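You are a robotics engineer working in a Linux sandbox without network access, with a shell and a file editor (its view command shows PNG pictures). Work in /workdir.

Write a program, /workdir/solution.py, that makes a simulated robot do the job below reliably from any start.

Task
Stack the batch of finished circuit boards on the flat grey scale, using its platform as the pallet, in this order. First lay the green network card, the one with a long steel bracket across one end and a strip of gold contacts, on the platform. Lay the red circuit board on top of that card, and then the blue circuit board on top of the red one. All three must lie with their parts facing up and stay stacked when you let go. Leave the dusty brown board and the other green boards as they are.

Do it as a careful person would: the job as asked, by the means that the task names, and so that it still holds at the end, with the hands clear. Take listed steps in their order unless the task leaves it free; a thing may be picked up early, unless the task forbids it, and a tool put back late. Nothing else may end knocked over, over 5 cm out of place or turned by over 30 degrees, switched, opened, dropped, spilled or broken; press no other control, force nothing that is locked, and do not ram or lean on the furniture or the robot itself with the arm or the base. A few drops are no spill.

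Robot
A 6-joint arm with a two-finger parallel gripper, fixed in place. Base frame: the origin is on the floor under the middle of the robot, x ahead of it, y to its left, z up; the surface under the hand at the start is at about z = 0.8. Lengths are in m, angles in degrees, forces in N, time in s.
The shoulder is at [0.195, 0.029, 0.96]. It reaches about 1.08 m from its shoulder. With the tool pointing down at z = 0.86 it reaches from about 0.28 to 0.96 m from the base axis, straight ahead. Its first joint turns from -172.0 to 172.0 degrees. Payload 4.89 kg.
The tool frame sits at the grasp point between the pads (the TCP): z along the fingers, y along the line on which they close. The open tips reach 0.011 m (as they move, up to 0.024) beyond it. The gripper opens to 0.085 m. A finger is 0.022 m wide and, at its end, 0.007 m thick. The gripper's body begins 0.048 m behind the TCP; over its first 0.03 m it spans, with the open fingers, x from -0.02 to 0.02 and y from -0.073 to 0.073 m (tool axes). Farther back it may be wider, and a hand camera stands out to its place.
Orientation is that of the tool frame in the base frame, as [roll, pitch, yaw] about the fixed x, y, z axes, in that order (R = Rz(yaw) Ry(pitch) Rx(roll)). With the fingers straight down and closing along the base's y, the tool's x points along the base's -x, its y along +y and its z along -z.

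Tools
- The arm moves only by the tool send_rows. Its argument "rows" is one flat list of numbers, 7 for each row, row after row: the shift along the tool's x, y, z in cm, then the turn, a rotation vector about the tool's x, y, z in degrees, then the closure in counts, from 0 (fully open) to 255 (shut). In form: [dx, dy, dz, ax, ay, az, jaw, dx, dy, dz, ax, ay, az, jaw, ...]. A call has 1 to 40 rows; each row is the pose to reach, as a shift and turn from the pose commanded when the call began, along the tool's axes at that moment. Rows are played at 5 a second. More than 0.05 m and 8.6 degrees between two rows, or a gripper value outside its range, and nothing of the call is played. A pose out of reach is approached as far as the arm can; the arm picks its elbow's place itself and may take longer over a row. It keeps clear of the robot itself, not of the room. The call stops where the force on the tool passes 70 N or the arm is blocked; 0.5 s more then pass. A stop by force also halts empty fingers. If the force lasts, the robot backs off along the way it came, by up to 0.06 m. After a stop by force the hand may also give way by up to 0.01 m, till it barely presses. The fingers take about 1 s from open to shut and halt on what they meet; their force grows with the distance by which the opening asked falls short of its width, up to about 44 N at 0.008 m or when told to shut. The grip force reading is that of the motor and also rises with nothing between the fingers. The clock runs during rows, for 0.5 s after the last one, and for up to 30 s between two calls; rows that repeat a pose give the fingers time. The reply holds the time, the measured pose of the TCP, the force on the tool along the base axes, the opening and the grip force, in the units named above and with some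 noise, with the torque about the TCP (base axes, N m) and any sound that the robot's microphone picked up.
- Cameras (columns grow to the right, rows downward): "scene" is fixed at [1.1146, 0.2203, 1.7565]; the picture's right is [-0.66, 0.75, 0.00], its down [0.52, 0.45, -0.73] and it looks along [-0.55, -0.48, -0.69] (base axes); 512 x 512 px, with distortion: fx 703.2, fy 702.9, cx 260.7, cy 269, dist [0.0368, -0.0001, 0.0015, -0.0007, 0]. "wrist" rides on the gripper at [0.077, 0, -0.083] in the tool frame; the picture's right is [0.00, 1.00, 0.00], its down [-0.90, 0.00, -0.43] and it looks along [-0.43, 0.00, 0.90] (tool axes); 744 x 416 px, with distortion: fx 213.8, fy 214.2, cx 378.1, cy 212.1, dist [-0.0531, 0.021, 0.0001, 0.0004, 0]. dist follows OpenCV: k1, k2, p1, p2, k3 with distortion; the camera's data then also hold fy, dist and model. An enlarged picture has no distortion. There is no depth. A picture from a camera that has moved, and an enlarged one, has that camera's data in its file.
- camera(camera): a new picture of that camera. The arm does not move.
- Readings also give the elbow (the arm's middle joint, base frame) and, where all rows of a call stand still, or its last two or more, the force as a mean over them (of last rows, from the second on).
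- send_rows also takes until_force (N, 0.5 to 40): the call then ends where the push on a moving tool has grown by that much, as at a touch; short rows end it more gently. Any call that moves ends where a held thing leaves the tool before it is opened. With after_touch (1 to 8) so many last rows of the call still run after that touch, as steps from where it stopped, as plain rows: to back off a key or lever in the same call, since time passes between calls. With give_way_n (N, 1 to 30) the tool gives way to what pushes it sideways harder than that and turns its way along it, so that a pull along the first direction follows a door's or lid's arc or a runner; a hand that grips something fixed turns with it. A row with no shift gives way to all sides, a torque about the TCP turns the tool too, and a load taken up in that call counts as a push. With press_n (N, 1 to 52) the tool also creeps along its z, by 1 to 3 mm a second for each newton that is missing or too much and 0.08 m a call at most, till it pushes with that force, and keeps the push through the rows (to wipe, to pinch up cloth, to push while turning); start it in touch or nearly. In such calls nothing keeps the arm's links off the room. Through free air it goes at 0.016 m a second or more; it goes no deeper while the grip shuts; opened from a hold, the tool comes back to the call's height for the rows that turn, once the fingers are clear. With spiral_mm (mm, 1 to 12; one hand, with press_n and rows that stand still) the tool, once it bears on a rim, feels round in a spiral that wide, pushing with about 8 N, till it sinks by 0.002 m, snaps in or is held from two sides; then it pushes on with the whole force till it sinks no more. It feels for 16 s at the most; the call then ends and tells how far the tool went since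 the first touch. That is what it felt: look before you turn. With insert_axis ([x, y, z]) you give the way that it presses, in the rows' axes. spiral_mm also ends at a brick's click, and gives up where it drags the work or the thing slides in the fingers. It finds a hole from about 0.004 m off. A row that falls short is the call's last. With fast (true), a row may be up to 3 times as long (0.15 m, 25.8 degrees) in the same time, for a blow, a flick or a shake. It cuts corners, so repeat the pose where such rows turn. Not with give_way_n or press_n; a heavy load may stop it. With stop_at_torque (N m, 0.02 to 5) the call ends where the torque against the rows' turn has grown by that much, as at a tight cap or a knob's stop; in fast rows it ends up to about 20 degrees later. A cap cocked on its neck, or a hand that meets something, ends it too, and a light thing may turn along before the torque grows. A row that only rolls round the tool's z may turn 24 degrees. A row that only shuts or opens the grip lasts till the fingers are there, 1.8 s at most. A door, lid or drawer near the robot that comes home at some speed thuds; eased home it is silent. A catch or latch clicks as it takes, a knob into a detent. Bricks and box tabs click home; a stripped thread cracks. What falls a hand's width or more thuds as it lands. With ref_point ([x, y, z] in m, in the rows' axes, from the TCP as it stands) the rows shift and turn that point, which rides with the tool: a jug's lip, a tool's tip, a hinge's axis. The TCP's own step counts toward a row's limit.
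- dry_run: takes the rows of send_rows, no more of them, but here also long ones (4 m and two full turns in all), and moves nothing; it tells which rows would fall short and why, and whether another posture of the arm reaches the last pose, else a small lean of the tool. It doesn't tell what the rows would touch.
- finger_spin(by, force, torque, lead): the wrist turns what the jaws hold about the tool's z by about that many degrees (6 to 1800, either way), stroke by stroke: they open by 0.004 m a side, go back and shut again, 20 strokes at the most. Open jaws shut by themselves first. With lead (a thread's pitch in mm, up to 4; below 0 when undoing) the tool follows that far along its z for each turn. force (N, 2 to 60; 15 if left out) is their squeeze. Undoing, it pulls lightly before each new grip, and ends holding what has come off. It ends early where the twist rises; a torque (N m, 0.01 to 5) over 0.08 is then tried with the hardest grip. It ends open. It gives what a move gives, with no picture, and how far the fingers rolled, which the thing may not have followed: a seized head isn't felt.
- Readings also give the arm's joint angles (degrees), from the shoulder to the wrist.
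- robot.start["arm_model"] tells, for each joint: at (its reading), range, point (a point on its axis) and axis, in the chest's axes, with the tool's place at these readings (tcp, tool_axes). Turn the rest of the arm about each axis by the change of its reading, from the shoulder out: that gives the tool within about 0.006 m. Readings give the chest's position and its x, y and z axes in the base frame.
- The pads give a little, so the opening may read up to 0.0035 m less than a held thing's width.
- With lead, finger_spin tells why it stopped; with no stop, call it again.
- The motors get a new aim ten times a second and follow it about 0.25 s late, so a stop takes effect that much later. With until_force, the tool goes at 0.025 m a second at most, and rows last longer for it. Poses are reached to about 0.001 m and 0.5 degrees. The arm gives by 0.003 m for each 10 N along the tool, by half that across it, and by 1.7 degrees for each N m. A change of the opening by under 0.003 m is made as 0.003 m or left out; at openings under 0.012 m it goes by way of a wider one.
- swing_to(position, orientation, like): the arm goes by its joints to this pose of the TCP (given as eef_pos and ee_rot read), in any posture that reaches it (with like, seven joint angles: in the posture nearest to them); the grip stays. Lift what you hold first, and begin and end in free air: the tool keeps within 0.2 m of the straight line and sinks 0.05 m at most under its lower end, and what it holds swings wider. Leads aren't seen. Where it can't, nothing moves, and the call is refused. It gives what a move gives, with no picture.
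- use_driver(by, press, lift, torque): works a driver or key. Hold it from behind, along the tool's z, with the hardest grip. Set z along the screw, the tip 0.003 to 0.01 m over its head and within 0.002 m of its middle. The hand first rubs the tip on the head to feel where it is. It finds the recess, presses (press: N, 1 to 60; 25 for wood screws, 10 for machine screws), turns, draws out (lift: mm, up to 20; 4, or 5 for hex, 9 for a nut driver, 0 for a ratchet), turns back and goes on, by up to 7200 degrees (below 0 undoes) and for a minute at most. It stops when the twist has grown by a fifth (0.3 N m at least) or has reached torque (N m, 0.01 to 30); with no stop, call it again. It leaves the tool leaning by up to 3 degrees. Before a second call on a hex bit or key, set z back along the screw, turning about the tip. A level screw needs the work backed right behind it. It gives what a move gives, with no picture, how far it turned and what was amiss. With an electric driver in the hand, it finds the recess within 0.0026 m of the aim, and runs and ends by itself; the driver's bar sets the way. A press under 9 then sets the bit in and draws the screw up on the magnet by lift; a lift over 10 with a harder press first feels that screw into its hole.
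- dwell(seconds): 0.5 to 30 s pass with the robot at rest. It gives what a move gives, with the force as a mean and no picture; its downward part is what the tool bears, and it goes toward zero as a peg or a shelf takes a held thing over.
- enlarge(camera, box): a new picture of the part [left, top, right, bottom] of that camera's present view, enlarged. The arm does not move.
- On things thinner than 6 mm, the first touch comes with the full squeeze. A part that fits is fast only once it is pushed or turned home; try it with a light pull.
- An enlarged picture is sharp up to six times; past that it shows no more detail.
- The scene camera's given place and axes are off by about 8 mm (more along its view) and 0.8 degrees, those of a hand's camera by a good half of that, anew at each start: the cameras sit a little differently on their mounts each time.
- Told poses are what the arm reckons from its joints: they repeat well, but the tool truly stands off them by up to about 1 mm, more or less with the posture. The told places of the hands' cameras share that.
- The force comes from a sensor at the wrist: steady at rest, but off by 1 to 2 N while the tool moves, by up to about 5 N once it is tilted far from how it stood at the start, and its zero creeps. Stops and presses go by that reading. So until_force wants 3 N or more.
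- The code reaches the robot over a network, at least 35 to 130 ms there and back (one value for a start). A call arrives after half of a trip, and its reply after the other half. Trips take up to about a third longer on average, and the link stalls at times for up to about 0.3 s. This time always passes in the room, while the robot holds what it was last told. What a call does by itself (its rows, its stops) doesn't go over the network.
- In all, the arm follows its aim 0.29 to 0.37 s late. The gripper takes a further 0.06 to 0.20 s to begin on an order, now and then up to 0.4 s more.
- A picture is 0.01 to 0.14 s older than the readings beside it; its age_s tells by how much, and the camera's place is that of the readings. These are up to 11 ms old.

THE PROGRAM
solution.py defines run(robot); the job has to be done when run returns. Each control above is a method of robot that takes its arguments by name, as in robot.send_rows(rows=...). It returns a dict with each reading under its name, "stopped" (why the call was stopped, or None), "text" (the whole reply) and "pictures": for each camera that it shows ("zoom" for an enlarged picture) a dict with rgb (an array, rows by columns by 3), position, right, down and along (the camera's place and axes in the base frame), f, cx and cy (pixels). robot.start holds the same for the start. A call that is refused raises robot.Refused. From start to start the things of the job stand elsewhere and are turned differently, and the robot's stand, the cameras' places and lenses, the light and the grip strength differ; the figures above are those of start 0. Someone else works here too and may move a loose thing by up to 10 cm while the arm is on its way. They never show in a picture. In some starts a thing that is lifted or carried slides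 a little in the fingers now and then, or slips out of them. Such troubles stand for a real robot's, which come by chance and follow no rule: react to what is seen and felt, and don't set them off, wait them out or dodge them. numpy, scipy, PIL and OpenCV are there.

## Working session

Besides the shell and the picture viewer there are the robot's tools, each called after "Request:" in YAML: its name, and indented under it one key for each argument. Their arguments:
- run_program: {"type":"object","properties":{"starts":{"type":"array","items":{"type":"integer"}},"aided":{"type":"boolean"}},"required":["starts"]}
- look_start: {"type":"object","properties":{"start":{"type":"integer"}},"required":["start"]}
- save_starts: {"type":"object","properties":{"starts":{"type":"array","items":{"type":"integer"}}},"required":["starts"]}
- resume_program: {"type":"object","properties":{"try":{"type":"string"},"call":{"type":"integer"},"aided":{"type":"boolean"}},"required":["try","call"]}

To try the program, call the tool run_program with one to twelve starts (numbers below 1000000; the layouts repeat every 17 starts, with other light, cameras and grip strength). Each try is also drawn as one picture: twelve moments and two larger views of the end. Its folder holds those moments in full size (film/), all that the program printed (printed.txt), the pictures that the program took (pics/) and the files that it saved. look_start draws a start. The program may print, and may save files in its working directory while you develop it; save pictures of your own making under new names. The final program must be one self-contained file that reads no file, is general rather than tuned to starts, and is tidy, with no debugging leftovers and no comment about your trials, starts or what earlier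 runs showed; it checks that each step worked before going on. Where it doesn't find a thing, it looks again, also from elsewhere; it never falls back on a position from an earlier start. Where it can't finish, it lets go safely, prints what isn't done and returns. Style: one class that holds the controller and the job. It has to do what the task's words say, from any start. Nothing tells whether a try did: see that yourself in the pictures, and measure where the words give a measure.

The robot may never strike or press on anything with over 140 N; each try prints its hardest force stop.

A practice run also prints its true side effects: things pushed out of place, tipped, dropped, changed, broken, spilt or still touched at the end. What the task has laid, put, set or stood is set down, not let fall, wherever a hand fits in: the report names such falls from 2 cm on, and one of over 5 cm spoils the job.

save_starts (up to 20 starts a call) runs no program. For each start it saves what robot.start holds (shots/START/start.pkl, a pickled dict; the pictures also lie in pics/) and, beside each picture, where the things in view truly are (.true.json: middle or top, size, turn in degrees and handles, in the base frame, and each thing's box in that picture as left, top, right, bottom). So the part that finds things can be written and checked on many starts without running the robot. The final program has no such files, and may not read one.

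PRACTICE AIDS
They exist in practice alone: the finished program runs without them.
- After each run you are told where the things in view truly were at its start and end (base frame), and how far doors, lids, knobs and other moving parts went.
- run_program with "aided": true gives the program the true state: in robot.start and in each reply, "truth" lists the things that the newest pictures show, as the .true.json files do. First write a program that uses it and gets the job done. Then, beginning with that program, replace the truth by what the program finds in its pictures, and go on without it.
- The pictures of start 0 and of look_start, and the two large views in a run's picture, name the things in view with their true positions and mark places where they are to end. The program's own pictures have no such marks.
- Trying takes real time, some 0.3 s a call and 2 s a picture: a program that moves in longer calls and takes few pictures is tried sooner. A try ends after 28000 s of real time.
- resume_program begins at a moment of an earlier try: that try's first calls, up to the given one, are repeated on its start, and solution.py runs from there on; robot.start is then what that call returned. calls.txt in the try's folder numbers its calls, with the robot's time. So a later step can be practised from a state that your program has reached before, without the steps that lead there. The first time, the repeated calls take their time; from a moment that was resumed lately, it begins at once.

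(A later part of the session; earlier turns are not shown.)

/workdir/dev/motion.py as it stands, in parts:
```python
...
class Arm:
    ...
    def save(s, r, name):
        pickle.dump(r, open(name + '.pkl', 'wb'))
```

Request:
run_program:
  starts: [0]
  aided: true

```text
start 0: the program ran to its end; ended at 19 s after 20 calls; force stops 0; side effects: none; picture: runs/002_start0/film.png
truly, at the start (base frame, m): network card middle [0.82, -0.385, 0.811], turned -137.0 degrees; parts scale pan top [0.494, -0.239, 0.818], turned -135.0 degrees; donor board middle [0.177, -0.592, 0.805], turned 74.0 degrees; blue circuit board middle [0.447, -0.721, 0.805], turned 131.0 degrees; parts scale tare button middle [0.381, -0.204, 0.819], slid to -0.0 (shut 0.0, open 0.002); cell contact slider middle [0.453, -0.537, 0.839], slid to 0.0 (shut 0.0, open 0.007); cell tester load key middle [0.431, -0.585, 0.828], slid to -0.0 (shut 0.0, open 0.002); parts scale middle [0.481, -0.226, 0.809], turned -135.0 degrees; cell tester middle [0.456, -0.576, 0.821], turned -135.0 degrees; aa battery middle [0.377, -0.627, 0.807], turned -45.0 degrees; aa battery middle [0.358, -0.647, 0.807], turned -45.0 degrees; aa battery middle [0.338, -0.667, 0.807], turned -45.0 degrees; blue wire middle [0.643, -0.404, 0.804]; red wire middle [0.646, -0.388, 0.803]; black wire middle [0.65, -0.414, 0.808]; orange wire middle [0.652, -0.392, 0.805]
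truly, at the end (base frame, m): network card middle [0.82, -0.385, 0.811], turned -137.0 degrees; parts scale pan top [0.494, -0.239, 0.818], turned -135.0 degrees; donor board middle [0.177, -0.592, 0.805], turned 74.0 degrees; blue circuit board middle [0.447, -0.721, 0.805], turned 131.0 degrees; parts scale middle [0.481, -0.226, 0.809], turned -135.0 degrees; parts scale tare button middle [0.381, -0.204, 0.819], slid to -0.0 (shut 0.0, open 0.002); cell contact slider middle [0.453, -0.537, 0.839], slid to 0.0 (shut 0.0, open 0.007); red wire middle [0.646, -0.388, 0.803]; blue wire middle [0.643, -0.404, 0.804]; orange wire middle [0.652, -0.392, 0.805]; tin signal modulator middle [0.661, -0.368, 0.813], turned -143.0 degrees; black wire middle [0.65, -0.414, 0.808]; black wire middle [0.657, -0.405, 0.807]; cell tester middle [0.456, -0.576, 0.821], turned -135.0 degrees; cell tester load key middle [0.431, -0.585, 0.828], slid to -0.0 (shut 0.0, open 0.002); nylon socket middle [0.707, -0.387, 0.809], turned -133.0 degrees
truly, parts that move: parts scale tare button slides from 0 (shut) to 2 (open) mm: -0 at the start, -0 to -0 on the way, -0 at the end; cell contact slider slides from 0 (shut) to 7 (open) mm: 0 at the start, 0 to 0 on the way, 0 at the end; cell tester load key slides from 0 (shut) to 2 (open) mm: -0 at the start, -0 to -0 on the way, -0 at the end; board preheater power switch slides from 0 (shut) to 12 (open) mm: 0 at the start, 0 to 0 on the way, 0 at the end; fan rotor turns from 0 (shut) to 360 (open) degrees: -0 at the start, -0 to -0 on the way, -0 at the end; fume fan power switch slides from 0 (shut) to 12 (open) mm: 0 at the start, 0 to 0 on the way, 0 at the end
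, approached as far as the arm can: row 10 (row 10: joint 3 at its end (1 is at the shoulder); short by 0.011 m and 0.0 []
move [ 0.8695 -0.4345  0.93  ] | time_s: 14.2; eef_pos: [0.7904, -0.4918, 0.9293]; ee_rot: [-179.9, 0.5, 135.0]; wrist_force: [-0.1, 0.0, 0.6]; moment: [0.0, -0.03, -0.01]; finger_gap: 0.0853; gripper_force: 0.0; joint angles: [-42.7, 62.3, 0.0, 25.8, 88.6, 90.2, 2.3]; elbow: [0.3419, -0.25, 1.1569]; joints allow a turn about the tool's z of: [170.0, -170.0]; chest position: [-0.0001, 0.0, 0.96]; chest axes: [[1.0, 0.0, 0.0], [0. []
2.02 times; it has an f, cx and cy of its own {'zoom': {'position': array([ 0.7355, -0.4359,  1.011 ]), 'right': array([ 0.7065,  0.7077, -0.0018]), 'down': array([ 0.637 , -0.6347,  0.4376]), 'along': array([ 0.3085, -0.3103, -0.8992]), 'f': 431.8, 'cx': 372.3, 'cy': 400.6, 'age_s': 0.037, 'rgb': (417, 744, 3)}}
move [ 0.8695 -0.4345  1.    ] | time_s: 15.4; eef_pos: [0.7904, -0.4914, 0.9983]; ee_rot: [-179.8, 0.8, 135.0]; wrist_force: [0.0, 0.3, 0.0]; moment: [-0.03, 0.01, -0.01]; finger_gap: 0.0853; gripper_force: 0.0; joint angles: [-42.6, 67.6, 0.0, 4.9, 73.3, 90.2, 2.4]; elbow: [0.3541, -0.261, 1.122]; joints allow a turn about the tool's z of: [170.0, -170.0]; chest position: [-0.0001, 0.0, 0.96]; chest axes: [[1.0, 0.0, 0.0], [0.0 []
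move [ 0.5305 -0.2755  1.    ] | time_s: 18.1; eef_pos: [0.4503, -0.3324, 0.995]; ee_rot: [180.0, 0.8, 135.0]; wrist_force: [-0.6, -0.1, 0.0]; moment: [0.01, -0.06, -0.01]; finger_gap: 0.0853; gripper_force: 0.1; joint angles: [-55.6, 3.9, 0.0, 108.4, 113.0, 89.9, -10.6]; elbow: [0.0819, -0.0201, 1.3839]; joints allow a turn about the tool's z of: [180.0, -160.0]; chest position: [-0.0001, 0.0, 0.96]; chest axes: [[1.0, 0.0, 0.0] []
move [ 0.5305 -0.2755  0.93  ] | time_s: 19.2; eef_pos: [0.451, -0.3331, 0.9252]; ee_rot: [-179.9, 0.5, 135.0]; wrist_force: [-0.3, 0.1, 0.2]; moment: [-0.02, -0.06, 0.01]; finger_gap: 0.0853; gripper_force: 0.1; joint angles: [-55.5, 8.8, 0.0, 114.2, 123.5, 90.0, -10.5]; elbow: [0.1031, -0.05, 1.38]; joints allow a turn about the tool's z of: [180.0, -160.0]; chest position: [-0.0001, 0.0, 0.96]; chest axes: [[1.0, 0.0, 0.0], [0 []
2.02 times; it has an f, cx and cy of its own {'zoom': {'position': array([ 0.3965, -0.277 ,  1.0077]), 'right': array([ 0.7064,  0.7078, -0.001 ]), 'down': array([ 0.6369, -0.635 ,  0.4371]), 'along': array([ 0.3089, -0.3094, -0.8994]), 'f': 431.8, 'cx': 372.3, 'cy': 400.6, 'age_s': 0.04, 'rgb': (417, 744, 3)}}
```

```bash
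cd /workdir; ls -R runs/002_start0; cat runs/002_start0/printed.txt | cut -c1-600; cat runs/002_start0/calls.txt | cut -c1-200
```

```text
runs/002_start0:
blue_circuit_board_w.pkl
blue_circuit_board_z.pkl
calls.txt
donor_board_w.pkl
donor_board_z.pkl
film
film.png
network_card_w.pkl
network_card_z.pkl
parts_scale_w.pkl
parts_scale_z.pkl
pics
printed.txt
solution.py

runs/002_start0/film:
00_0s.png
01_0s.png
02_6s.png
03_6s.png
04_6s.png
05_13s.png
06_13s.png
07_18s.png
08_18s.png
09_18s.png
10_19s.png
11_19s.png

runs/002_start0/pics:
000_scene.json
000_scene.png
000_wrist.json
000_wrist.png
004_wrist.json
004_wrist.png
005_zoom.json
005_zoom.png
010_wrist.json
010_wrist.png
011_zoom.json
011_zoom.png
016_wrist.json
016_wrist.png
017_zoom.json
017_zoom.png
022_wrist.json
022_wrist.png
023_zoom.json
023_zoom.png
dict_keys(['network card', 'parts scale pan', 'donor board', 'blue circuit board', 'parts scale tare button', 'cell contact slider', 'cell tester load key', 'parts scale', 'cell tester', 'aa battery', 'blue wire', 'red wire', 'black wire', 'orange wire'])
move [ 0.2764 -0.3726  1.    ] | time_s: 0.9; eef_pos: [0.2765, -0.3731, 1.0]; ee_rot: [179.9, -0.1, -180.0]; wrist_force: [-0.3, 0.0, 0.8]; moment: [-0.03, -0.04, 0.01]; finger_gap: 0.0853; gripper_force: 0.0; joint angles: [-77.9, -7.6, 0.0, 118.3, 110.6, 90.1, -78.0]; elbow: [0.055, 0.056, 1.3809]; joints allow a turn about the tool's z of: [250.0, -90.0]; chest position: [-0.0001, 0.0, 0.96]; chest axes: [[1.0, 0.0, 0.0], [0. []
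move [ 0.2265 -0.6415  1.    ] | time_s: 3.2; eef_pos: [0.2261, -0.6419, 0.9995]; ee_rot: [179.8, -0.1, 134.9]; wrist_force: [-0.4, 0.3, 0.1]; moment: [-0.05, -0.05, -0.01]; finger_gap: 0.0853; gripper_force: 0.0; joint angles: [-87.2, 24.0, 0.0, 81.8, 105.6, 89.9, -42.1]; elbow: [0.075, -0.1721, 1.348]; joints allow a turn about the tool's z of: [210.0, -130.0]; chest position: [-0.0001, 0.0, 0.96]; chest axes: [[1.0, -0.0001, 0 []
move [ 0.2265 -0.6415  0.93  ] | time_s: 4.3; eef_pos: [0.2269, -0.6416, 0.9299]; ee_rot: [179.8, -0.1, 135.0]; wrist_force: [-0.6, -0.1, 0.7]; moment: [0.01, -0.07, 0.01]; finger_gap: 0.0853; gripper_force: 0.1; joint angles: [-87.1, 27.2, 0.0, 87.8, 114.8, 89.9, -42.1]; elbow: [0.077, -0.194, 1.338]; joints allow a turn about the tool's z of: [210.0, -130.0]; chest position: [-0.0001, 0.0, 0.96]; chest axes: [[1.0, 0.0, 0.0], [ []
2.02 times; it has an f, cx and cy of its own {'zoom': {'position': array([ 0.1728, -0.5864,  1.0133]), 'right': array([0.7066, 0.7076, 0.0039]), 'down': array([ 0.6382, -0.6394,  0.4287]), 'along': array([ 0.3059, -0.3005, -0.9034]), 'f': 431.8, 'cx': 372.3, 'cy': 400.6, 'age_s': 0.032, 'rgb': (417, 744, 3)}}
move [ 0.2265 -0.6415  1.    ] | time_s: 5.5; eef_pos: [0.2271, -0.6413, 1.0006]; ee_rot: [179.9, 0.0, 135.0]; wrist_force: [-0.2, 0.0, 0.4]; moment: [0.01, -0.04, -0.02]; finger_gap: 0.0853; gripper_force: 0.1; joint angles: [-87.1, 23.9, 0.0, 81.9, 105.7, 89.9, -42.1]; elbow: [0.0761, -0.171, 1.3489]; joints allow a turn about the tool's z of: [210.0, -130.0]; chest position: [-0.0001, 0.0001, 0.96]; chest axes: [[1.0, 0.0, 0.0 []
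move [ 0.4965 -0.7705  1.    ] | time_s: 8.0; eef_pos: [0.4893, -0.7659, 0.9996]; ee_rot: [180.0, 0.2, 135.0]; wrist_force: [-0.3, 0.3, 0.4]; moment: [-0.06, -0.04, 0.0]; finger_gap: 0.0853; gripper_force: 0.0; joint angles: [-69.5, 68.9, 0.0, 2.0, 71.0, 89.9, -24.5]; elbow: [0.2051, -0.369, 1.113]; out of reach, approached as far as the arm can: row 7 (row 7: joint 3 at its end (1 is at the shoulder); short by 0.009 m and 0.0 de []
move [ 0.4965 -0.7705  0.93  ] | time_s: 9.1; eef_pos: [0.4889, -0.7657, 0.9293]; ee_rot: [180.0, 0.1, 135.0]; wrist_force: [-0.2, 0.2, 0.7]; moment: [-0.03, -0.02, 0.01]; finger_gap: 0.0853; gripper_force: 0.1; joint angles: [-69.6, 62.1, 0.0, 26.2, 88.3, 89.9, -24.6]; elbow: [0.1979, -0.349, 1.159]; joints allow a turn about the tool's z of: [200.0, -150.0]; chest position: [-0.0001, 0.0, 0.96]; chest axes: [[1.0, 0.0, 0.0], [0 []
2.02 times; it has an f, cx and cy of its own {'zoom': {'position': array([ 0.4345, -0.7106,  1.0119]), 'right': array([0.7064, 0.7078, 0.0009]), 'down': array([ 0.6383, -0.6376,  0.4314]), 'along': array([ 0.3059, -0.3042, -0.9022]), 'f': 431.8, 'cx': 372.3, 'cy': 400.6, 'age_s': 0.031, 'rgb': (417, 744, 3)}}
move [ 0.4965 -0.7705  1.    ] | time_s: 10.3; eef_pos: [0.4888, -0.7662, 0.9996]; ee_rot: [-179.9, 0.3, 135.0]; wrist_force: [0.1, 0.1, 0.2]; moment: [-0.01, 0.0, -0.01]; finger_gap: 0.0853; gripper_force: 0.1; joint angles: [-69.6, 67.1, 0.0, 5.8, 73.3, 90.0, -24.5]; elbow: [0.2031, -0.3639, 1.1259]; joints allow a turn about the tool's z of: [200.0, -150.0]; chest position: [-0.0001, 0.0, 0.96]; chest axes: [[1.0, 0.0, 0.0], [ []
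move [ 0.8695 -0.4345  1.    ] | time_s: 13.1; eef_pos: [0.7909, -0.4907, 0.9977]; ee_rot: [-179.9, 0.6, 135.0]; wrist_force: [-0.4, 0.4, 0.1]; moment: [-0.06, -0.08, 0.0]; finger_gap: 0.0853; gripper_force: 0.1; joint angles: [-42.6, 69.5, 0.0, 1.0, 71.1, 90.1, 2.4]; elbow: [0.3581, -0.264, 1.1091]; out of reach, approached as far as the arm can: row 10 (row 10: joint 3 at its end (1 is at the shoulder); short by 0.011 m and 0.0 []
move [ 0.8695 -0.4345  0.93  ] | time_s: 14.2; eef_pos: [0.7904, -0.4918, 0.9293]; ee_rot: [-179.9, 0.5, 135.0]; wrist_force: [-0.1, 0.0, 0.6]; moment: [0.0, -0.03, -0.01]; finger_gap: 0.0853; gripper_force: 0.0; joint angles: [-42.7, 62.3, 0.0, 25.8, 88.6, 90.2, 2.3]; elbow: [0.3419, -0.25, 1.1569]; joints allow a turn about the tool's z of: [170.0, -170.0]; chest position: [-0.0001, 0.0, 0.96]; chest axes: [[1.0, 0.0, 0.0], [0. []
2.02 times; it has an f, cx and cy of its own {'zoom': {'position': array([ 0.7355, -0.4359,  1.011 ]), 'right': array([ 0.7065,  0.7077, -0.0018]), 'down': array([ 0.637 , -0.6347,  0.4376]), 'along': array([ 0.3085, -0.3103, -0.8992]), 'f': 431.8, 'cx': 372.3, 'cy': 400.6, 'age_s': 0.037, 'rgb': (417, 744, 3)}}
move [ 0.8695 -0.4345  1.    ] | time_s: 15.4; eef_pos: [0.7904, -0.4914, 0.9983]; ee_rot: [-179.8, 0.8, 135.0]; wrist_force: [0.0, 0.3, 0.0]; moment: [-0.03, 0.01, -0.01]; finger_gap: 0.0853; gripper_force: 0.0; joint angles: [-42.6, 67.6, 0.0, 4.9, 73.3, 90.2, 2.4]; elbow: [0.3541, -0.261, 1.122]; joints allow a turn about the tool's z of: [170.0, -170.0]; chest position: [-0.0001, 0.0, 0.96]; chest axes: [[1.0, 0.0, 0.0], [0.0 []
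move [ 0.5305 -0.2755  1.    ] | time_s: 18.1; eef_pos: [0.4503, -0.3324, 0.995]; ee_rot: [180.0, 0.8, 135.0]; wrist_force: [-0.6, -0.1, 0.0]; moment: [0.01, -0.06, -0.01]; finger_gap: 0.0853; gripper_force: 0.1; joint angles: [-55.6, 3.9, 0.0, 108.4, 113.0, 89.9, -10.6]; elbow: [0.0819, -0.0201, 1.3839]; joints allow a turn about the tool's z of: [180.0, -160.0]; chest position: [-0.0001, 0.0, 0.96]; chest axes: [[1.0, 0.0, 0.0] []
move [ 0.5305 -0.2755  0.93  ] | time_s: 19.2; eef_pos: [0.451, -0.3331, 0.9252]; ee_rot: [-179.9, 0.5, 135.0]; wrist_force: [-0.3, 0.1, 0.2]; moment: [-0.02, -0.06, 0.01]; finger_gap: 0.0853; gripper_force: 0.1; joint angles: [-55.5, 8.8, 0.0, 114.2, 123.5, 90.0, -10.5]; elbow: [0.1031, -0.05, 1.38]; joints allow a turn about the tool's z of: [180.0, -160.0]; chest position: [-0.0001, 0.0, 0.96]; chest axes: [[1.0, 0.0, 0.0], [0 []
2.02 times; it has an f, cx and cy of its own {'zoom': {'position': array([ 0.3965, -0.277 ,  1.0077]), 'right': array([ 0.7064,  0.7078, -0.001 ]), 'down': array([ 0.6369, -0.635 ,  0.4371]), 'along': array([ 0.3089, -0.3094, -0.8994]), 'f': 431.8, 'cx': 372.3, 'cy': 400.6, 'age_s': 0.04, 'rgb': (417, 744, 3)}}
1 0.9 s send_rows
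2 3.2 s send_rows
3 4.3 s send_rows
4 4.3 s camera
5 4.4 s enlarge
6 5.5 s send_rows
7 8.0 s send_rows
8 9.1 s send_rows
9 9.1 s camera
10 9.2 s enlarge
11 10.3 s send_rows
12 13.1 s send_rows
13 14.2 s send_rows
14 14.2 s camera
15 14.3 s enlarge
16 15.4 s send_rows
17 18.1 s send_rows
18 19.2 s send_rows
19 19.3 s camera
20 19.4 s enlarge
```

View /workdir/runs/002_start0/film.png

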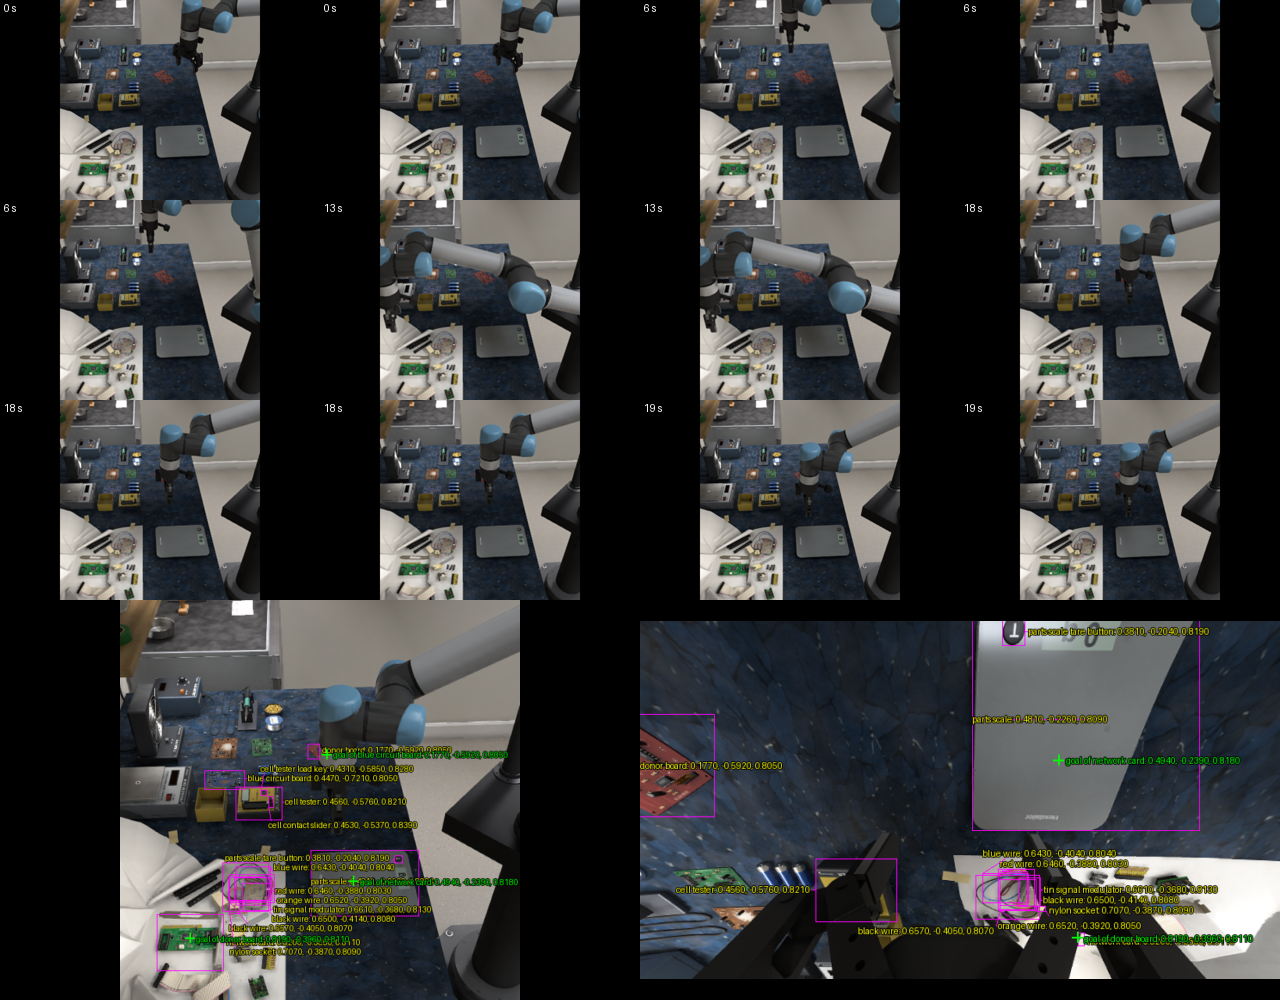

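```bash
cd /workdir; python3 -c "
from PIL import Image
W=Image.new('RGB',(1488,417*3))
for i,n in enumerate(['004_wrist','005_zoom','010_wrist','011_zoom','016_wrist','017_zoom']):
    W.paste(Image.open(f'runs/002_start0/pics/{n}.png'),((i%2)*744,(i//2)*417))
W.save('pics/a.png')
"
```

```text
(no output)
```

View /workdir/pics/a.png

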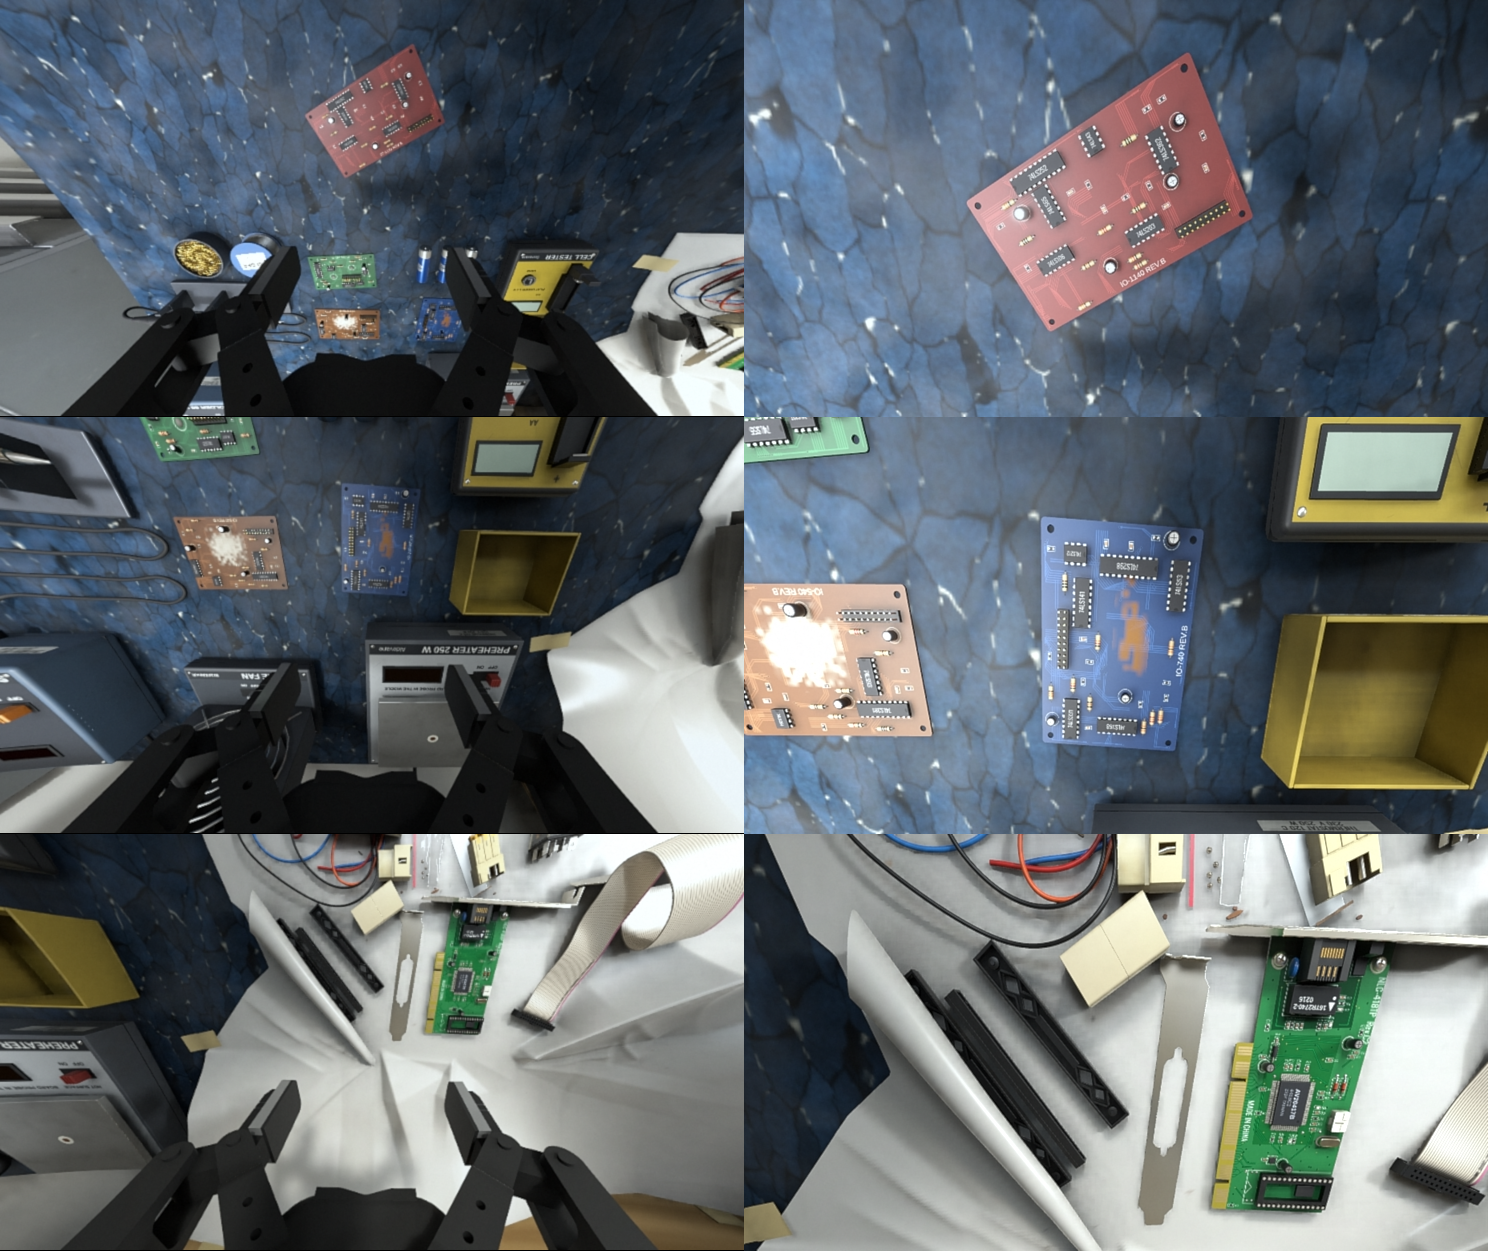

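```bash
cd /workdir && cat > dev/motion.py <<'EOF'
import pickle
import numpy as np
from scipy.spatial.transform import Rotation as Rot

def down(yaw):
    return Rot.from_euler('xyz', [180, 0, yaw], degrees=True)

class Arm:
    def __init__(s, robot):
        s.robot = robot; s.take(robot.start)
        s.jaw = 0; s.n = 0
    def take(s, r):
        s.last = r
        s.p = np.array(r['eef_pos'], float)
        s.R = Rot.from_euler('xyz', r['ee_rot'], degrees=True)
    def move(s, p=None, R=None, jaw=None, step=0.045, turn=8.0, hold=0, d=None, **kw):
        if d is not None: p = s.p + np.array(d)
        p = s.p if p is None else np.array(p, float); R = s.R if R is None else R
        jaw = s.jaw if jaw is None else jaw
        d = s.R.inv().apply(p - s.p); rv = (s.R.inv() * R).as_rotvec(degrees=True)
        n = int(max(1, np.ceil(np.linalg.norm(d) / step), np.ceil(np.linalg.norm(rv) / turn)))
        rows = []
        for i in list(range(1, n + 1)) + [n] * hold:
            rows += [*(d * 100 * i / n), *(rv * i / n), jaw]
        r = s.robot.send_rows(rows=[float(v) for v in rows], **kw)
        s.take(r); s.jaw = jaw
        print('move', np.round(p, 4), jaw, '|', r['time_s'], r['eef_pos'], r['ee_rot'], 'F', r['wrist_force'], 'M', r['moment'], 'gap', r['finger_gap'], r['gripper_force'], r['stopped'], [l for l in r['text'].split('\n') if not any(l.startswith(k) for k in ('time_s','eef','ee_','wrist','moment','finger','gripper','joint','elbow','chest'))])
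        return r
    def save(s, r, name):
        pickle.dump(r, open(name + '.pkl', 'wb'))
    def zoom(s, point, half, cam='wrist', name=None):
        if cam == 'wrist':
            pos = s.p + s.R.apply([0.077, 0, -0.083])
            ax = s.R.apply([[0, 1, 0], [-0.903, 0, -0.43], [-0.43, 0, 0.903]])
        else:
            c = s.robot.start['pictures']['scene'] if not hasattr(s, 'scene') else s.scene
            pos = c['position']; ax = np.array([c['right'], c['down'], c['along']])
        f, cx, cy = (213.8, 378, 212) if cam == 'wrist' else (c['f'], c['cx'], c['cy'])
        q = ax @ (np.array(point) - pos)
        u, v, h = cx + f * q[0] / q[2], cy + f * q[1] / q[2], f * half / q[2]
        k = 417 / 744 if cam == 'wrist' else 1
        W, H = (744, 416) if cam == 'wrist' else (512, 512)
        box = [int(max(0, u - h)), int(max(0, v - h * k)), int(min(W, u + h)), int(min(H, v + h * k))]
        r = s.robot.enlarge(camera=cam, box=box)
        if name: s.save(r, name)
        return r
EOF
cat dev/motion.py > solution.py; cat >> solution.py <<'EOF'

def run(robot):
    a = Arm(robot)
    T = {t['name']: t for t in robot.start['truth']}
    a.move([0.35, -0.42, 0.9], down(180))
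    a.move([0.35, -0.42, 0.84], down(180))
    for jaw in [0, 15, 30, 45, 60, 75, 90, 105, 120, 150]:
        a.move(jaw=jaw, hold=2)
        a.move([0.35, -0.42, 0.80], down(180), step=0.004, until_force=4)
        a.move(hold=2)
        a.move(d=[0, 0, 0.008])
    a.move([0.35, -0.42, 0.93], down(180), jaw=0)
    c = np.array(T['network card']['centre'])
    # views of the card
    for yaw, tilt, dist in [(135, 0, 0.16), (135, 25, 0.16), (135, -20, 0.18), (45, 0, 0.15), (225, 0, 0.15), (45, -25, 0.17), (225, -25, 0.17)]:
        R = down(yaw) * Rot.from_euler('y', tilt, degrees=True)
        look = R.apply([-0.3, 0, 0.95])
        cam = c - look * dist
        p = cam - R.apply([0.077, 0, -0.083])
        if p[2] < 0.87:
            p = p - look * (0.87 - p[2]) / -look[2]
        a.move([0.7, -0.35, 0.93], R)
        a.move(p, R)
        a.zoom(c, 0.12, name=f'card_{yaw}_{tilt}')
EOF
```

```text
(no output)
```

Request:
run_program:
  starts: [0]
  aided: true

```text
start 0: the program ran to its end; ended at 87 s after 64 calls; force stops 0; side effects: none; picture: runs/003_start0/film.png
truly, at the start (base frame, m): network card middle [0.82, -0.385, 0.811], turned -137.0 degrees; parts scale pan top [0.494, -0.239, 0.818], turned -135.0 degrees; donor board middle [0.177, -0.592, 0.805], turned 74.0 degrees; blue circuit board middle [0.447, -0.721, 0.805], turned 131.0 degrees; parts scale tare button middle [0.381, -0.204, 0.819], slid to -0.0 (shut 0.0, open 0.002); cell contact slider middle [0.453, -0.537, 0.839], slid to 0.0 (shut 0.0, open 0.007); cell tester load key middle [0.431, -0.585, 0.828], slid to -0.0 (shut 0.0, open 0.002); parts scale middle [0.481, -0.226, 0.809], turned -135.0 degrees; cell tester middle [0.456, -0.576, 0.821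], turned -135.0 degrees; aa battery middle [0.377, -0.627, 0.807], turned -45.0 degrees; aa battery middle [0.358, -0.647, 0.807], turned -45.0 degrees; aa battery middle [0.338, -0.667, 0.807], turned -45.0 degrees; blue wire middle [0.643, -0.404, 0.804]; red wire middle [0.646, -0.388, 0.803]; black wire middle [0.65, -0.414, 0.808]; orange wire middle [0.652, -0.392, 0.805]
truly, at the end (base frame, m): network card middle [0.82, -0.385, 0.811], turned -137.0 degrees; parts scale pan top [0.494, -0.239, 0.818], turned -135.0 degrees; donor board middle [0.177, -0.592, 0.805], turned 74.0 degrees; port bracket middle [0.782, -0.443, 0.807], turned -139.0 degrees; board splinter middle [0.743, -0.374, 0.802], turned -111.0 degrees; rosin crumb middle [0.741, -0.372, 0.802], turned -135.0 degrees; nylon plug middle [0.752, -0.334, 0.808], turned -111.0 degrees; ribbon cable header middle [0.903, -0.371, 0.806], turned -155.0 degrees; phone coupler middle [0.719, -0.418, 0.81], turned -102.0 degrees; small zip bag middle [0.72, -0.364, 0.803], turned -134.0 degrees; nylon socket middle [0.707, -0.387, 0.809], turned -133.0 degrees; slot cover middle [0.72, -0.336, 0.805], turned -104.0 degrees; clear relay middle [0.771, -0.287, 0.812], turned -128.0 degrees; ribbon cable middle [0.872, -0.286, 0.818], its own corners [[0.871, -0.237, 0.807], [0.853, -0.264, 0.806], [0.887, -0.374, 0.804], [0.917, -0.36, 0.805]], 73% lying open; short drive rail middle [0.724, -0.459, 0.805], turned 175.0 degrees; 16-pin memory chip middle [0.724, -0.306, 0.805], turned -143.0 degrees
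truly, parts that move: parts scale tare button slides from 0 (shut) to 2 (open) mm: -0 at the start, -0 to -0 on the way, -0 at the end; cell contact slider slides from 0 (shut) to 7 (open) mm: 0 at the start, 0 to 0 on the way, 0 at the end; cell tester load key slides from 0 (shut) to 2 (open) mm: -0 at the start, -0 to -0 on the way, -0 at the end
 [ 0.7  -0.35  0.93] 0 | 58.9 [0.6997, -0.3495, 0.9309] [179.7, 0.1, 135.0] F [-0.5, 0.1, 0.4] M [-0.03, -0.06, -0.01] gap 0.0853 0.1 None []
move [ 0.8405 -0.4055  0.88  ] 0 | 60.5 [0.8405, -0.4058, 0.8793] [-180.0, -0.1, 135.1] F [-0.3, 0.3, 0.3] M [-0.05, -0.04, 0.0] gap 0.0853 0.1 None []
move [ 0.7  -0.35  0.93] 0 | 62.1 [0.6995, -0.3504, 0.9316] [179.8, -24.7, 135.0] F [-0.2, 1.0, 0.7] M [-0.12, -0.04, 0.03] gap 0.0853 0.1 None []
move [ 0.86  -0.425  0.87 ] 0 | 63.2 [0.7573, -0.3763, 0.9091] [179.9, -24.8, 135.1] F [0.2, 0.3, 0.3] M [-0.04, 0.02, 0.01] gap 0.0853 0.0 None ['out of reach, approached as far as the arm can: row 2 (row 2: joint 3 at its end (1 is at the shoulder); short by 0.009 m and 0.0 degrees)']
move [ 0.7  -0.35  0.93] 0 | 65.4 [0.6995, -0.3498, 0.9291] [-179.8, 19.9, 135.0] F [-0.3, 0.0, 0.3] M [-0.01, -0.04, 0.0] gap 0.0853 0.0 None []
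move [ 0.814  -0.379   0.9016] 0 | 66.7 [0.8143, -0.3791, 0.9018] [-180.0, 19.7, 134.9] F [-0.5, -0.1, 1.0] M [0.02, -0.04, 0.02] gap 0.0853 0.1 None []
move [ 0.7  -0.35  0.93] 0 | 69.8 [0.6993, -0.3499, 0.9299] [179.6, -0.2, 45.1] F [-0.1, 0.1, 0.5] M [-0.01, -0.01, -0.01] gap 0.0853 0.1 None []
move [ 0.7974 -0.4076  0.8705] 0 | 71.2 [0.7971, -0.408, 0.87] [-179.7, 0.3, 45.2] F [-0.6, 0.2, 0.3] M [-0.05, -0.09, -0.03] gap 0.0853 0.0 None []
move [ 0.7  -0.35  0.93] 0 | 76.5 [0.7003, -0.35, 0.9296] [-179.7, 0.3, -135.3] F [-0.2, 0.1, 0.6] M [-0.02, -0.03, -0.02] gap 0.0853 0.1 None []
move [ 0.8426 -0.3624  0.8705] 0 | 78.2 [0.8425, -0.361, 0.8697] [179.7, -0.1, -134.9] F [-0.1, -0.2, 0.4] M [0.02, -0.02, -0.02] gap 0.0853 0.0 None []
move [ 0.7  -0.35  0.93] 0 | 81.7 [0.7631, -0.3539, 0.9034] [166.5, 14.7, -37.3] F [1.1, -0.4, 1.2] M [0.08, 0.1, -0.05] gap 0.0853 0.0 None ['out of reach, approached as far as the arm can: row 14 (row 14: joint 6 at its end (1 is at the shoulder); short by 0.008 m and 9.0 degrees)']
move [ 0.8268 -0.3782  0.8931] 0 | 82.6 [0.7642, -0.3532, 0.9035] [166.5, 14.7, -37.3] F [0.8, -0.2, 1.2] M [0.06, 0.05, -0.04] gap 0.0853 0.1 None ['out of reach, approached as far as the arm can: row 1 (row 1: joint 6 at its end (1 is at the shoulder); short by 0.006 m and 8.0 degrees)']
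move [ 0.7  -0.35  0.93] 0 | 86.0 [0.6996, -0.3504, 0.93] [179.6, 24.7, -135.1] F [-2.3, 0.9, -0.6] M [-0.11, -0.32, -0.12] gap 0.0853 0.0 None []
move [ 0.8132 -0.3918  0.8931] 0 | 87.3 [0.813, -0.3911, 0.8939] [-179.8, 25.0, -134.8] F [-2.1, 0.6, -0.5] M [-0.1, -0.29, -0.11] gap 0.0853 0.2 None []
```

```bash
cd /workdir; sed -n 1,43p runs/003_start0/printed.txt | cut -c1-260; python3 -c "
from PIL import Image
import pickle,glob
fs=sorted(glob.glob('runs/003_start0/card_*.pkl')); print(fs)
W=Image.new('RGB',(1488,417*3))
for i,n in enumerate([f for f in fs if '135_25' not in f]):
    W.paste(Image.fromarray(pickle.load(open(n,'rb'))['pictures']['zoom']['rgb']),((i%2)*744,(i//2)*417))
W.save('pics/a.png')
"
```

```text
move [ 0.35 -0.42  0.9 ] 0 | 1.5 [0.3501, -0.4193, 0.8992] [179.8, -0.3, -180.0] F [0.2, 0.1, 0.1] M [-0.04, 0.03, 0.02] gap 0.0853 0.1 None []
move [ 0.35 -0.42  0.84] 0 | 2.6 [0.3498, -0.4204, 0.8406] [-179.7, 0.2, 180.0] F [-0.1, 0.1, 0.2] M [-0.01, 0.0, 0.01] gap 0.0853 0.0 None []
move [ 0.3498 -0.4204  0.8406] 0 | 3.9 [0.3498, -0.4205, 0.8408] [-179.7, 0.2, 180.0] F [0.0, 0.3, 0.2] M [-0.04, 0.0, 0.01] gap 0.0853 0.1 None ['mean force: [-0.09, 0.14, 0.24]']
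move [ 0.35 -0.42  0.8 ] 0 | 6.6 [0.3502, -0.42, 0.8108] [-180.0, -0.1, -180.0] F [-0.2, 0.3, 1.2] M [-0.05, -0.02, 0.0] gap 0.0853 0.1 stopped in row 10: the force on the tool changed by as much as was asked; the commanded pose now lies on the row's line, as 
move [ 0.3502 -0.42    0.8108] 0 | 7.9 [0.3502, -0.42, 0.8108] [179.9, -0.1, -180.0] F [-0.3, -0.1, 0.5] M [0.01, -0.04, 0.0] gap 0.0853 0.4 None ['mean force: [-0.32, 0.09, 0.65]']
move [ 0.3502 -0.42    0.8188] 0 | 8.8 [0.3503, -0.4199, 0.8191] [-180.0, -0.1, -180.0] F [-0.1, 0.4, 0.2] M [-0.04, -0.02, -0.02] gap 0.0853 0.0 None []
move [ 0.3503 -0.4199  0.8191] 15 | 10.5 [0.3503, -0.4199, 0.8192] [-180.0, -0.1, -180.0] F [-0.2, 0.1, 0.0] M [-0.01, -0.03, -0.02] gap 0.0804 0.1 None ['mean force: [-0.04, 0.33, 0.13]']
move [ 0.35 -0.42  0.8 ] 15 | 11.8 [0.3502, -0.4201, 0.8126] [-180.0, -0.1, -180.0] F [0.0, 0.4, 1.6] M [-0.01, 0.0, 0.0] gap 0.0804 0.1 stopped in row 4: the force on the tool changed by as much as was asked; the commanded pose now lies on the row's line, as 
move [ 0.3502 -0.4201  0.8126] 15 | 13.1 [0.3502, -0.4201, 0.8126] [-180.0, -0.1, -180.0] F [0.1, 0.2, 0.9] M [-0.04, 0.01, 0.0] gap 0.0804 0.4 None ['mean force: [-0.18, 0.26, 0.87]']
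move [ 0.3502 -0.4201  0.8206] 15 | 14.1 [0.3501, -0.4201, 0.8206] [-180.0, -0.1, -180.0] F [-0.2, 0.0, 0.0] M [0.01, -0.03, -0.01] gap 0.0804 0.1 None []
move [ 0.3501 -0.4201  0.8206] 30 | 15.6 [0.35, -0.4202, 0.8207] [179.7, 0.3, 180.0] F [-0.1, 0.4, 0.2] M [-0.05, -0.02, -0.02] gap 0.0752 0.0 None ['mean force: [-0.21, 0.32, 0.09]']
move [ 0.35 -0.42  0.8 ] 30 | 16.9 [0.3502, -0.4201, 0.8146] [-180.0, -0.1, 180.0] F [-0.4, 0.0, 1.7] M [0.02, -0.05, -0.01] gap 0.0752 0.3 stopped in row 4: the force on the tool changed by as much as was asked; the commanded pose now lies on the row's line, 
move [ 0.3502 -0.4201  0.8146] 30 | 18.2 [0.3502, -0.4202, 0.8146] [-180.0, -0.1, 180.0] F [-0.2, 0.3, 0.8] M [-0.01, -0.03, 0.0] gap 0.0752 0.6 None ['mean force: [-0.29, 0.32, 1.0]']
move [ 0.3502 -0.4202  0.8226] 30 | 19.1 [0.3501, -0.4202, 0.8224] [-180.0, -0.1, 180.0] F [-0.2, 0.0, 0.4] M [-0.01, -0.03, -0.02] gap 0.0752 0.1 None []
move [ 0.3501 -0.4202  0.8224] 45 | 20.6 [0.3502, -0.4202, 0.8225] [-180.0, -0.1, 180.0] F [0.1, 0.1, 0.4] M [-0.02, 0.01, -0.02] gap 0.0704 0.1 None ['mean force: [-0.01, 0.13, 0.22]']
move [ 0.35 -0.42  0.8 ] 45 | 22.0 [0.3502, -0.42, 0.8162] [-180.0, -0.1, 180.0] F [0.3, 0.7, 1.8] M [-0.07, 0.03, 0.01] gap 0.0704 0.3 stopped in row 4: the force on the tool changed by as much as was asked; the commanded pose now lies on the row's line, as f
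move [ 0.3502 -0.42    0.8162] 45 | 23.3 [0.3502, -0.42, 0.8162] [-180.0, -0.1, 180.0] F [0.3, 0.7, 1.0] M [-0.06, 0.03, 0.0] gap 0.0704 0.1 None ['mean force: [0.26, 0.52, 1.2]']
move [ 0.3502 -0.42    0.8242] 45 | 24.2 [0.3501, -0.4204, 0.8243] [-180.0, -0.1, 180.0] F [-0.3, 0.3, 0.1] M [-0.05, -0.05, -0.02] gap 0.0704 0.0 None []
move [ 0.3501 -0.4204  0.8243] 60 | 25.7 [0.3501, -0.4204, 0.8244] [-180.0, -0.1, 180.0] F [-0.1, 0.2, 0.1] M [-0.04, -0.02, -0.02] gap 0.0652 0.1 None ['mean force: [-0.16, 0.09, 0.02]']
move [ 0.35 -0.42  0.8 ] 60 | 27.1 [0.35, -0.4203, 0.8174] [-180.0, -0.1, 180.0] F [-0.5, 0.3, 1.1] M [-0.07, -0.12, -0.02] gap 0.0652 0.1 stopped in row 4: the force on the tool changed by as much as was asked; the commanded pose now lies on the row's line, a
move [ 0.35   -0.4203  0.8174] 60 | 28.4 [0.35, -0.4203, 0.8174] [-180.0, -0.1, 180.0] F [-0.5, 0.1, 0.9] M [-0.01, -0.06, 0.0] gap 0.0652 0.3 None ['mean force: [-0.47, 0.33, 1.03]']
move [ 0.35   -0.4203  0.8254] 60 | 29.3 [0.3502, -0.4202, 0.8255] [-180.0, -0.1, 180.0] F [0.2, -0.2, 0.4] M [0.02, 0.03, -0.02] gap 0.0652 0.0 None []
move [ 0.3502 -0.4202  0.8255] 75 | 30.8 [0.3502, -0.4202, 0.8256] [-180.0, -0.1, 180.0] F [0.3, -0.1, 0.4] M [0.01, 0.04, -0.03] gap 0.0604 0.0 None ['mean force: [0.11, -0.15, 0.47]']
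move [ 0.35 -0.42  0.8 ] 75 | 32.2 [0.35, -0.4202, 0.8189] [-180.0, -0.1, 180.0] F [0.0, 0.1, 1.3] M [-0.04, 0.0, 0.0] gap 0.0604 0.1 stopped in row 4: the force on the tool changed by as much as was asked; the commanded pose now lies on the row's line, as far
move [ 0.35   -0.4202  0.8189] 75 | 33.5 [0.35, -0.4202, 0.8189] [-180.0, -0.1, 180.0] F [0.0, 0.2, 0.8] M [-0.05, 0.0, 0.01] gap 0.0604 0.0 None ['mean force: [-0.06, 0.1, 1.1]']
move [ 0.35   -0.4202  0.8269] 75 | 34.4 [0.3499, -0.4201, 0.8269] [-180.0, -0.1, 180.0] F [-0.2, 0.4, 0.3] M [-0.06, -0.03, -0.01] gap 0.0604 0.0 None []
move [ 0.3499 -0.4201  0.8269] 90 | 36.1 [0.3499, -0.4202, 0.827] [-180.0, -0.1, 180.0] F [-0.3, 0.1, 0.2] M [-0.01, -0.04, -0.01] gap 0.0552 0.1 None ['mean force: [-0.15, 0.23, 0.25]']
move [ 0.35 -0.42  0.8 ] 90 | 37.5 [0.3502, -0.4208, 0.82] [-180.0, -0.1, 180.0] F [-0.3, 0.2, 1.4] M [-0.04, -0.05, 0.0] gap 0.0552 0.1 stopped in row 4: the force on the tool changed by as much as was asked; the commanded pose now lies on the row's line, as 
move [ 0.3502 -0.4208  0.82  ] 90 | 38.8 [0.3502, -0.4207, 0.82] [-180.0, -0.1, 180.0] F [0.0, 0.1, 1.0] M [-0.03, 0.0, 0.01] gap 0.0552 0.0 None ['mean force: [-0.12, -0.01, 1.08]']
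move [ 0.3502 -0.4207  0.828 ] 90 | 39.8 [0.3496, -0.4198, 0.8281] [-180.0, -0.1, 180.0] F [-0.2, 0.1, 0.3] M [-0.02, -0.02, -0.01] gap 0.0552 0.0 None []
move [ 0.3496 -0.4198  0.8281] 105 | 41.2 [0.3496, -0.4198, 0.8282] [-179.6, 0.2, -180.0] F [-0.2, 0.2, 0.4] M [-0.05, -0.02, -0.02] gap 0.0504 0.0 None ['mean force: [-0.22, 0.03, 0.49]']
move [ 0.35 -0.42  0.8 ] 105 | 42.7 [0.3496, -0.4203, 0.8207] [-180.0, -0.1, -180.0] F [-0.3, 0.1, 1.4] M [-0.03, -0.07, 0.0] gap 0.0504 0.0 stopped in row 4: the force on the tool changed by as much as was asked; the commanded pose now lies on the row's line,
move [ 0.3496 -0.4203  0.8207] 105 | 44.0 [0.3496, -0.4203, 0.8207] [-180.0, -0.1, -180.0] F [-0.5, 0.3, 1.0] M [-0.06, -0.07, 0.01] gap 0.0504 0.1 None ['mean force: [-0.25, 0.09, 1.17]']
move [ 0.3496 -0.4203  0.8287] 105 | 44.9 [0.3495, -0.4198, 0.828] [-180.0, -0.1, -180.0] F [0.2, 0.0, 0.0] M [-0.01, 0.02, -0.01] gap 0.0504 0.1 None []
move [ 0.3495 -0.4198  0.828 ] 120 | 46.4 [0.3495, -0.4199, 0.8291] [-180.0, -0.1, -180.0] F [-0.5, 0.5, 0.1] M [-0.08, -0.07, -0.02] gap 0.0452 0.0 None ['mean force: [-0.25, 0.3, 0.13]']
move [ 0.35 -0.42  0.8 ] 120 | 47.8 [0.3496, -0.4203, 0.8217] [-180.0, -0.1, -180.0] F [-0.2, 0.1, 0.7] M [-0.03, -0.05, 0.0] gap 0.0452 0.2 stopped in row 4: the force on the tool changed by as much as was asked; the commanded pose now lies on the row's line,
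move [ 0.3496 -0.4203  0.8217] 120 | 49.1 [0.3495, -0.4203, 0.8217] [-180.0, -0.1, -180.0] F [-0.3, 0.3, 0.6] M [-0.05, -0.04, 0.0] gap 0.0452 0.0 None ['mean force: [-0.29, 0.23, 0.61]']
move [ 0.3495 -0.4203  0.8297] 120 | 50.0 [0.3496, -0.4202, 0.8297] [-180.0, -0.1, -180.0] F [-0.2, 0.1, 0.0] M [-0.02, -0.01, -0.01] gap 0.0452 0.1 None []
move [ 0.3496 -0.4202  0.8297] 150 | 51.5 [0.3495, -0.4203, 0.8298] [179.7, 0.3, -180.0] F [-0.2, 0.0, 0.1] M [-0.01, -0.03, -0.02] gap 0.0352 0.2 None ['mean force: [-0.19, 0.04, 0.16]']
move [ 0.35 -0.42  0.8 ] 150 | 52.9 [0.35, -0.4203, 0.8231] [180.0, -0.1, 180.0] F [0.4, 0.3, 1.0] M [-0.07, 0.04, 0.0] gap 0.0352 0.0 stopped in row 4: the force on the tool changed by as much as was asked; the commanded pose now lies on the row's line, as fa
move [ 0.35   -0.4203  0.8231] 150 | 54.2 [0.3499, -0.4203, 0.8231] [180.0, -0.1, 180.0] F [0.0, 0.3, 0.9] M [-0.05, 0.0, 0.0] gap 0.0352 0.0 None ['mean force: [0.14, 0.31, 0.73]']
move [ 0.3499 -0.4203  0.8311] 150 | 55.1 [0.3496, -0.42, 0.8309] [180.0, -0.1, 180.0] F [0.1, 0.0, 0.4] M [0.0, 0.02, -0.01] gap 0.0352 0.1 None []
move [ 0.35 -0.42  0.93] 0 | 56.5 [0.3502, -0.4193, 0.9299] [-179.8, 0.0, -180.0] F [-0.1, 0.3, 0.1] M [-0.03, -0.01, -0.01] gap 0.0853 0.1 None []
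['runs/003_start0/card_135_-20.pkl', 'runs/003_start0/card_135_0.pkl', 'runs/003_start0/card_135_25.pkl', 'runs/003_start0/card_225_-25.pkl', 'runs/003_start0/card_225_0.pkl', 'runs/003_start0/card_45_-25.pkl', 'runs/003_start0/card_45_0.pkl']
```

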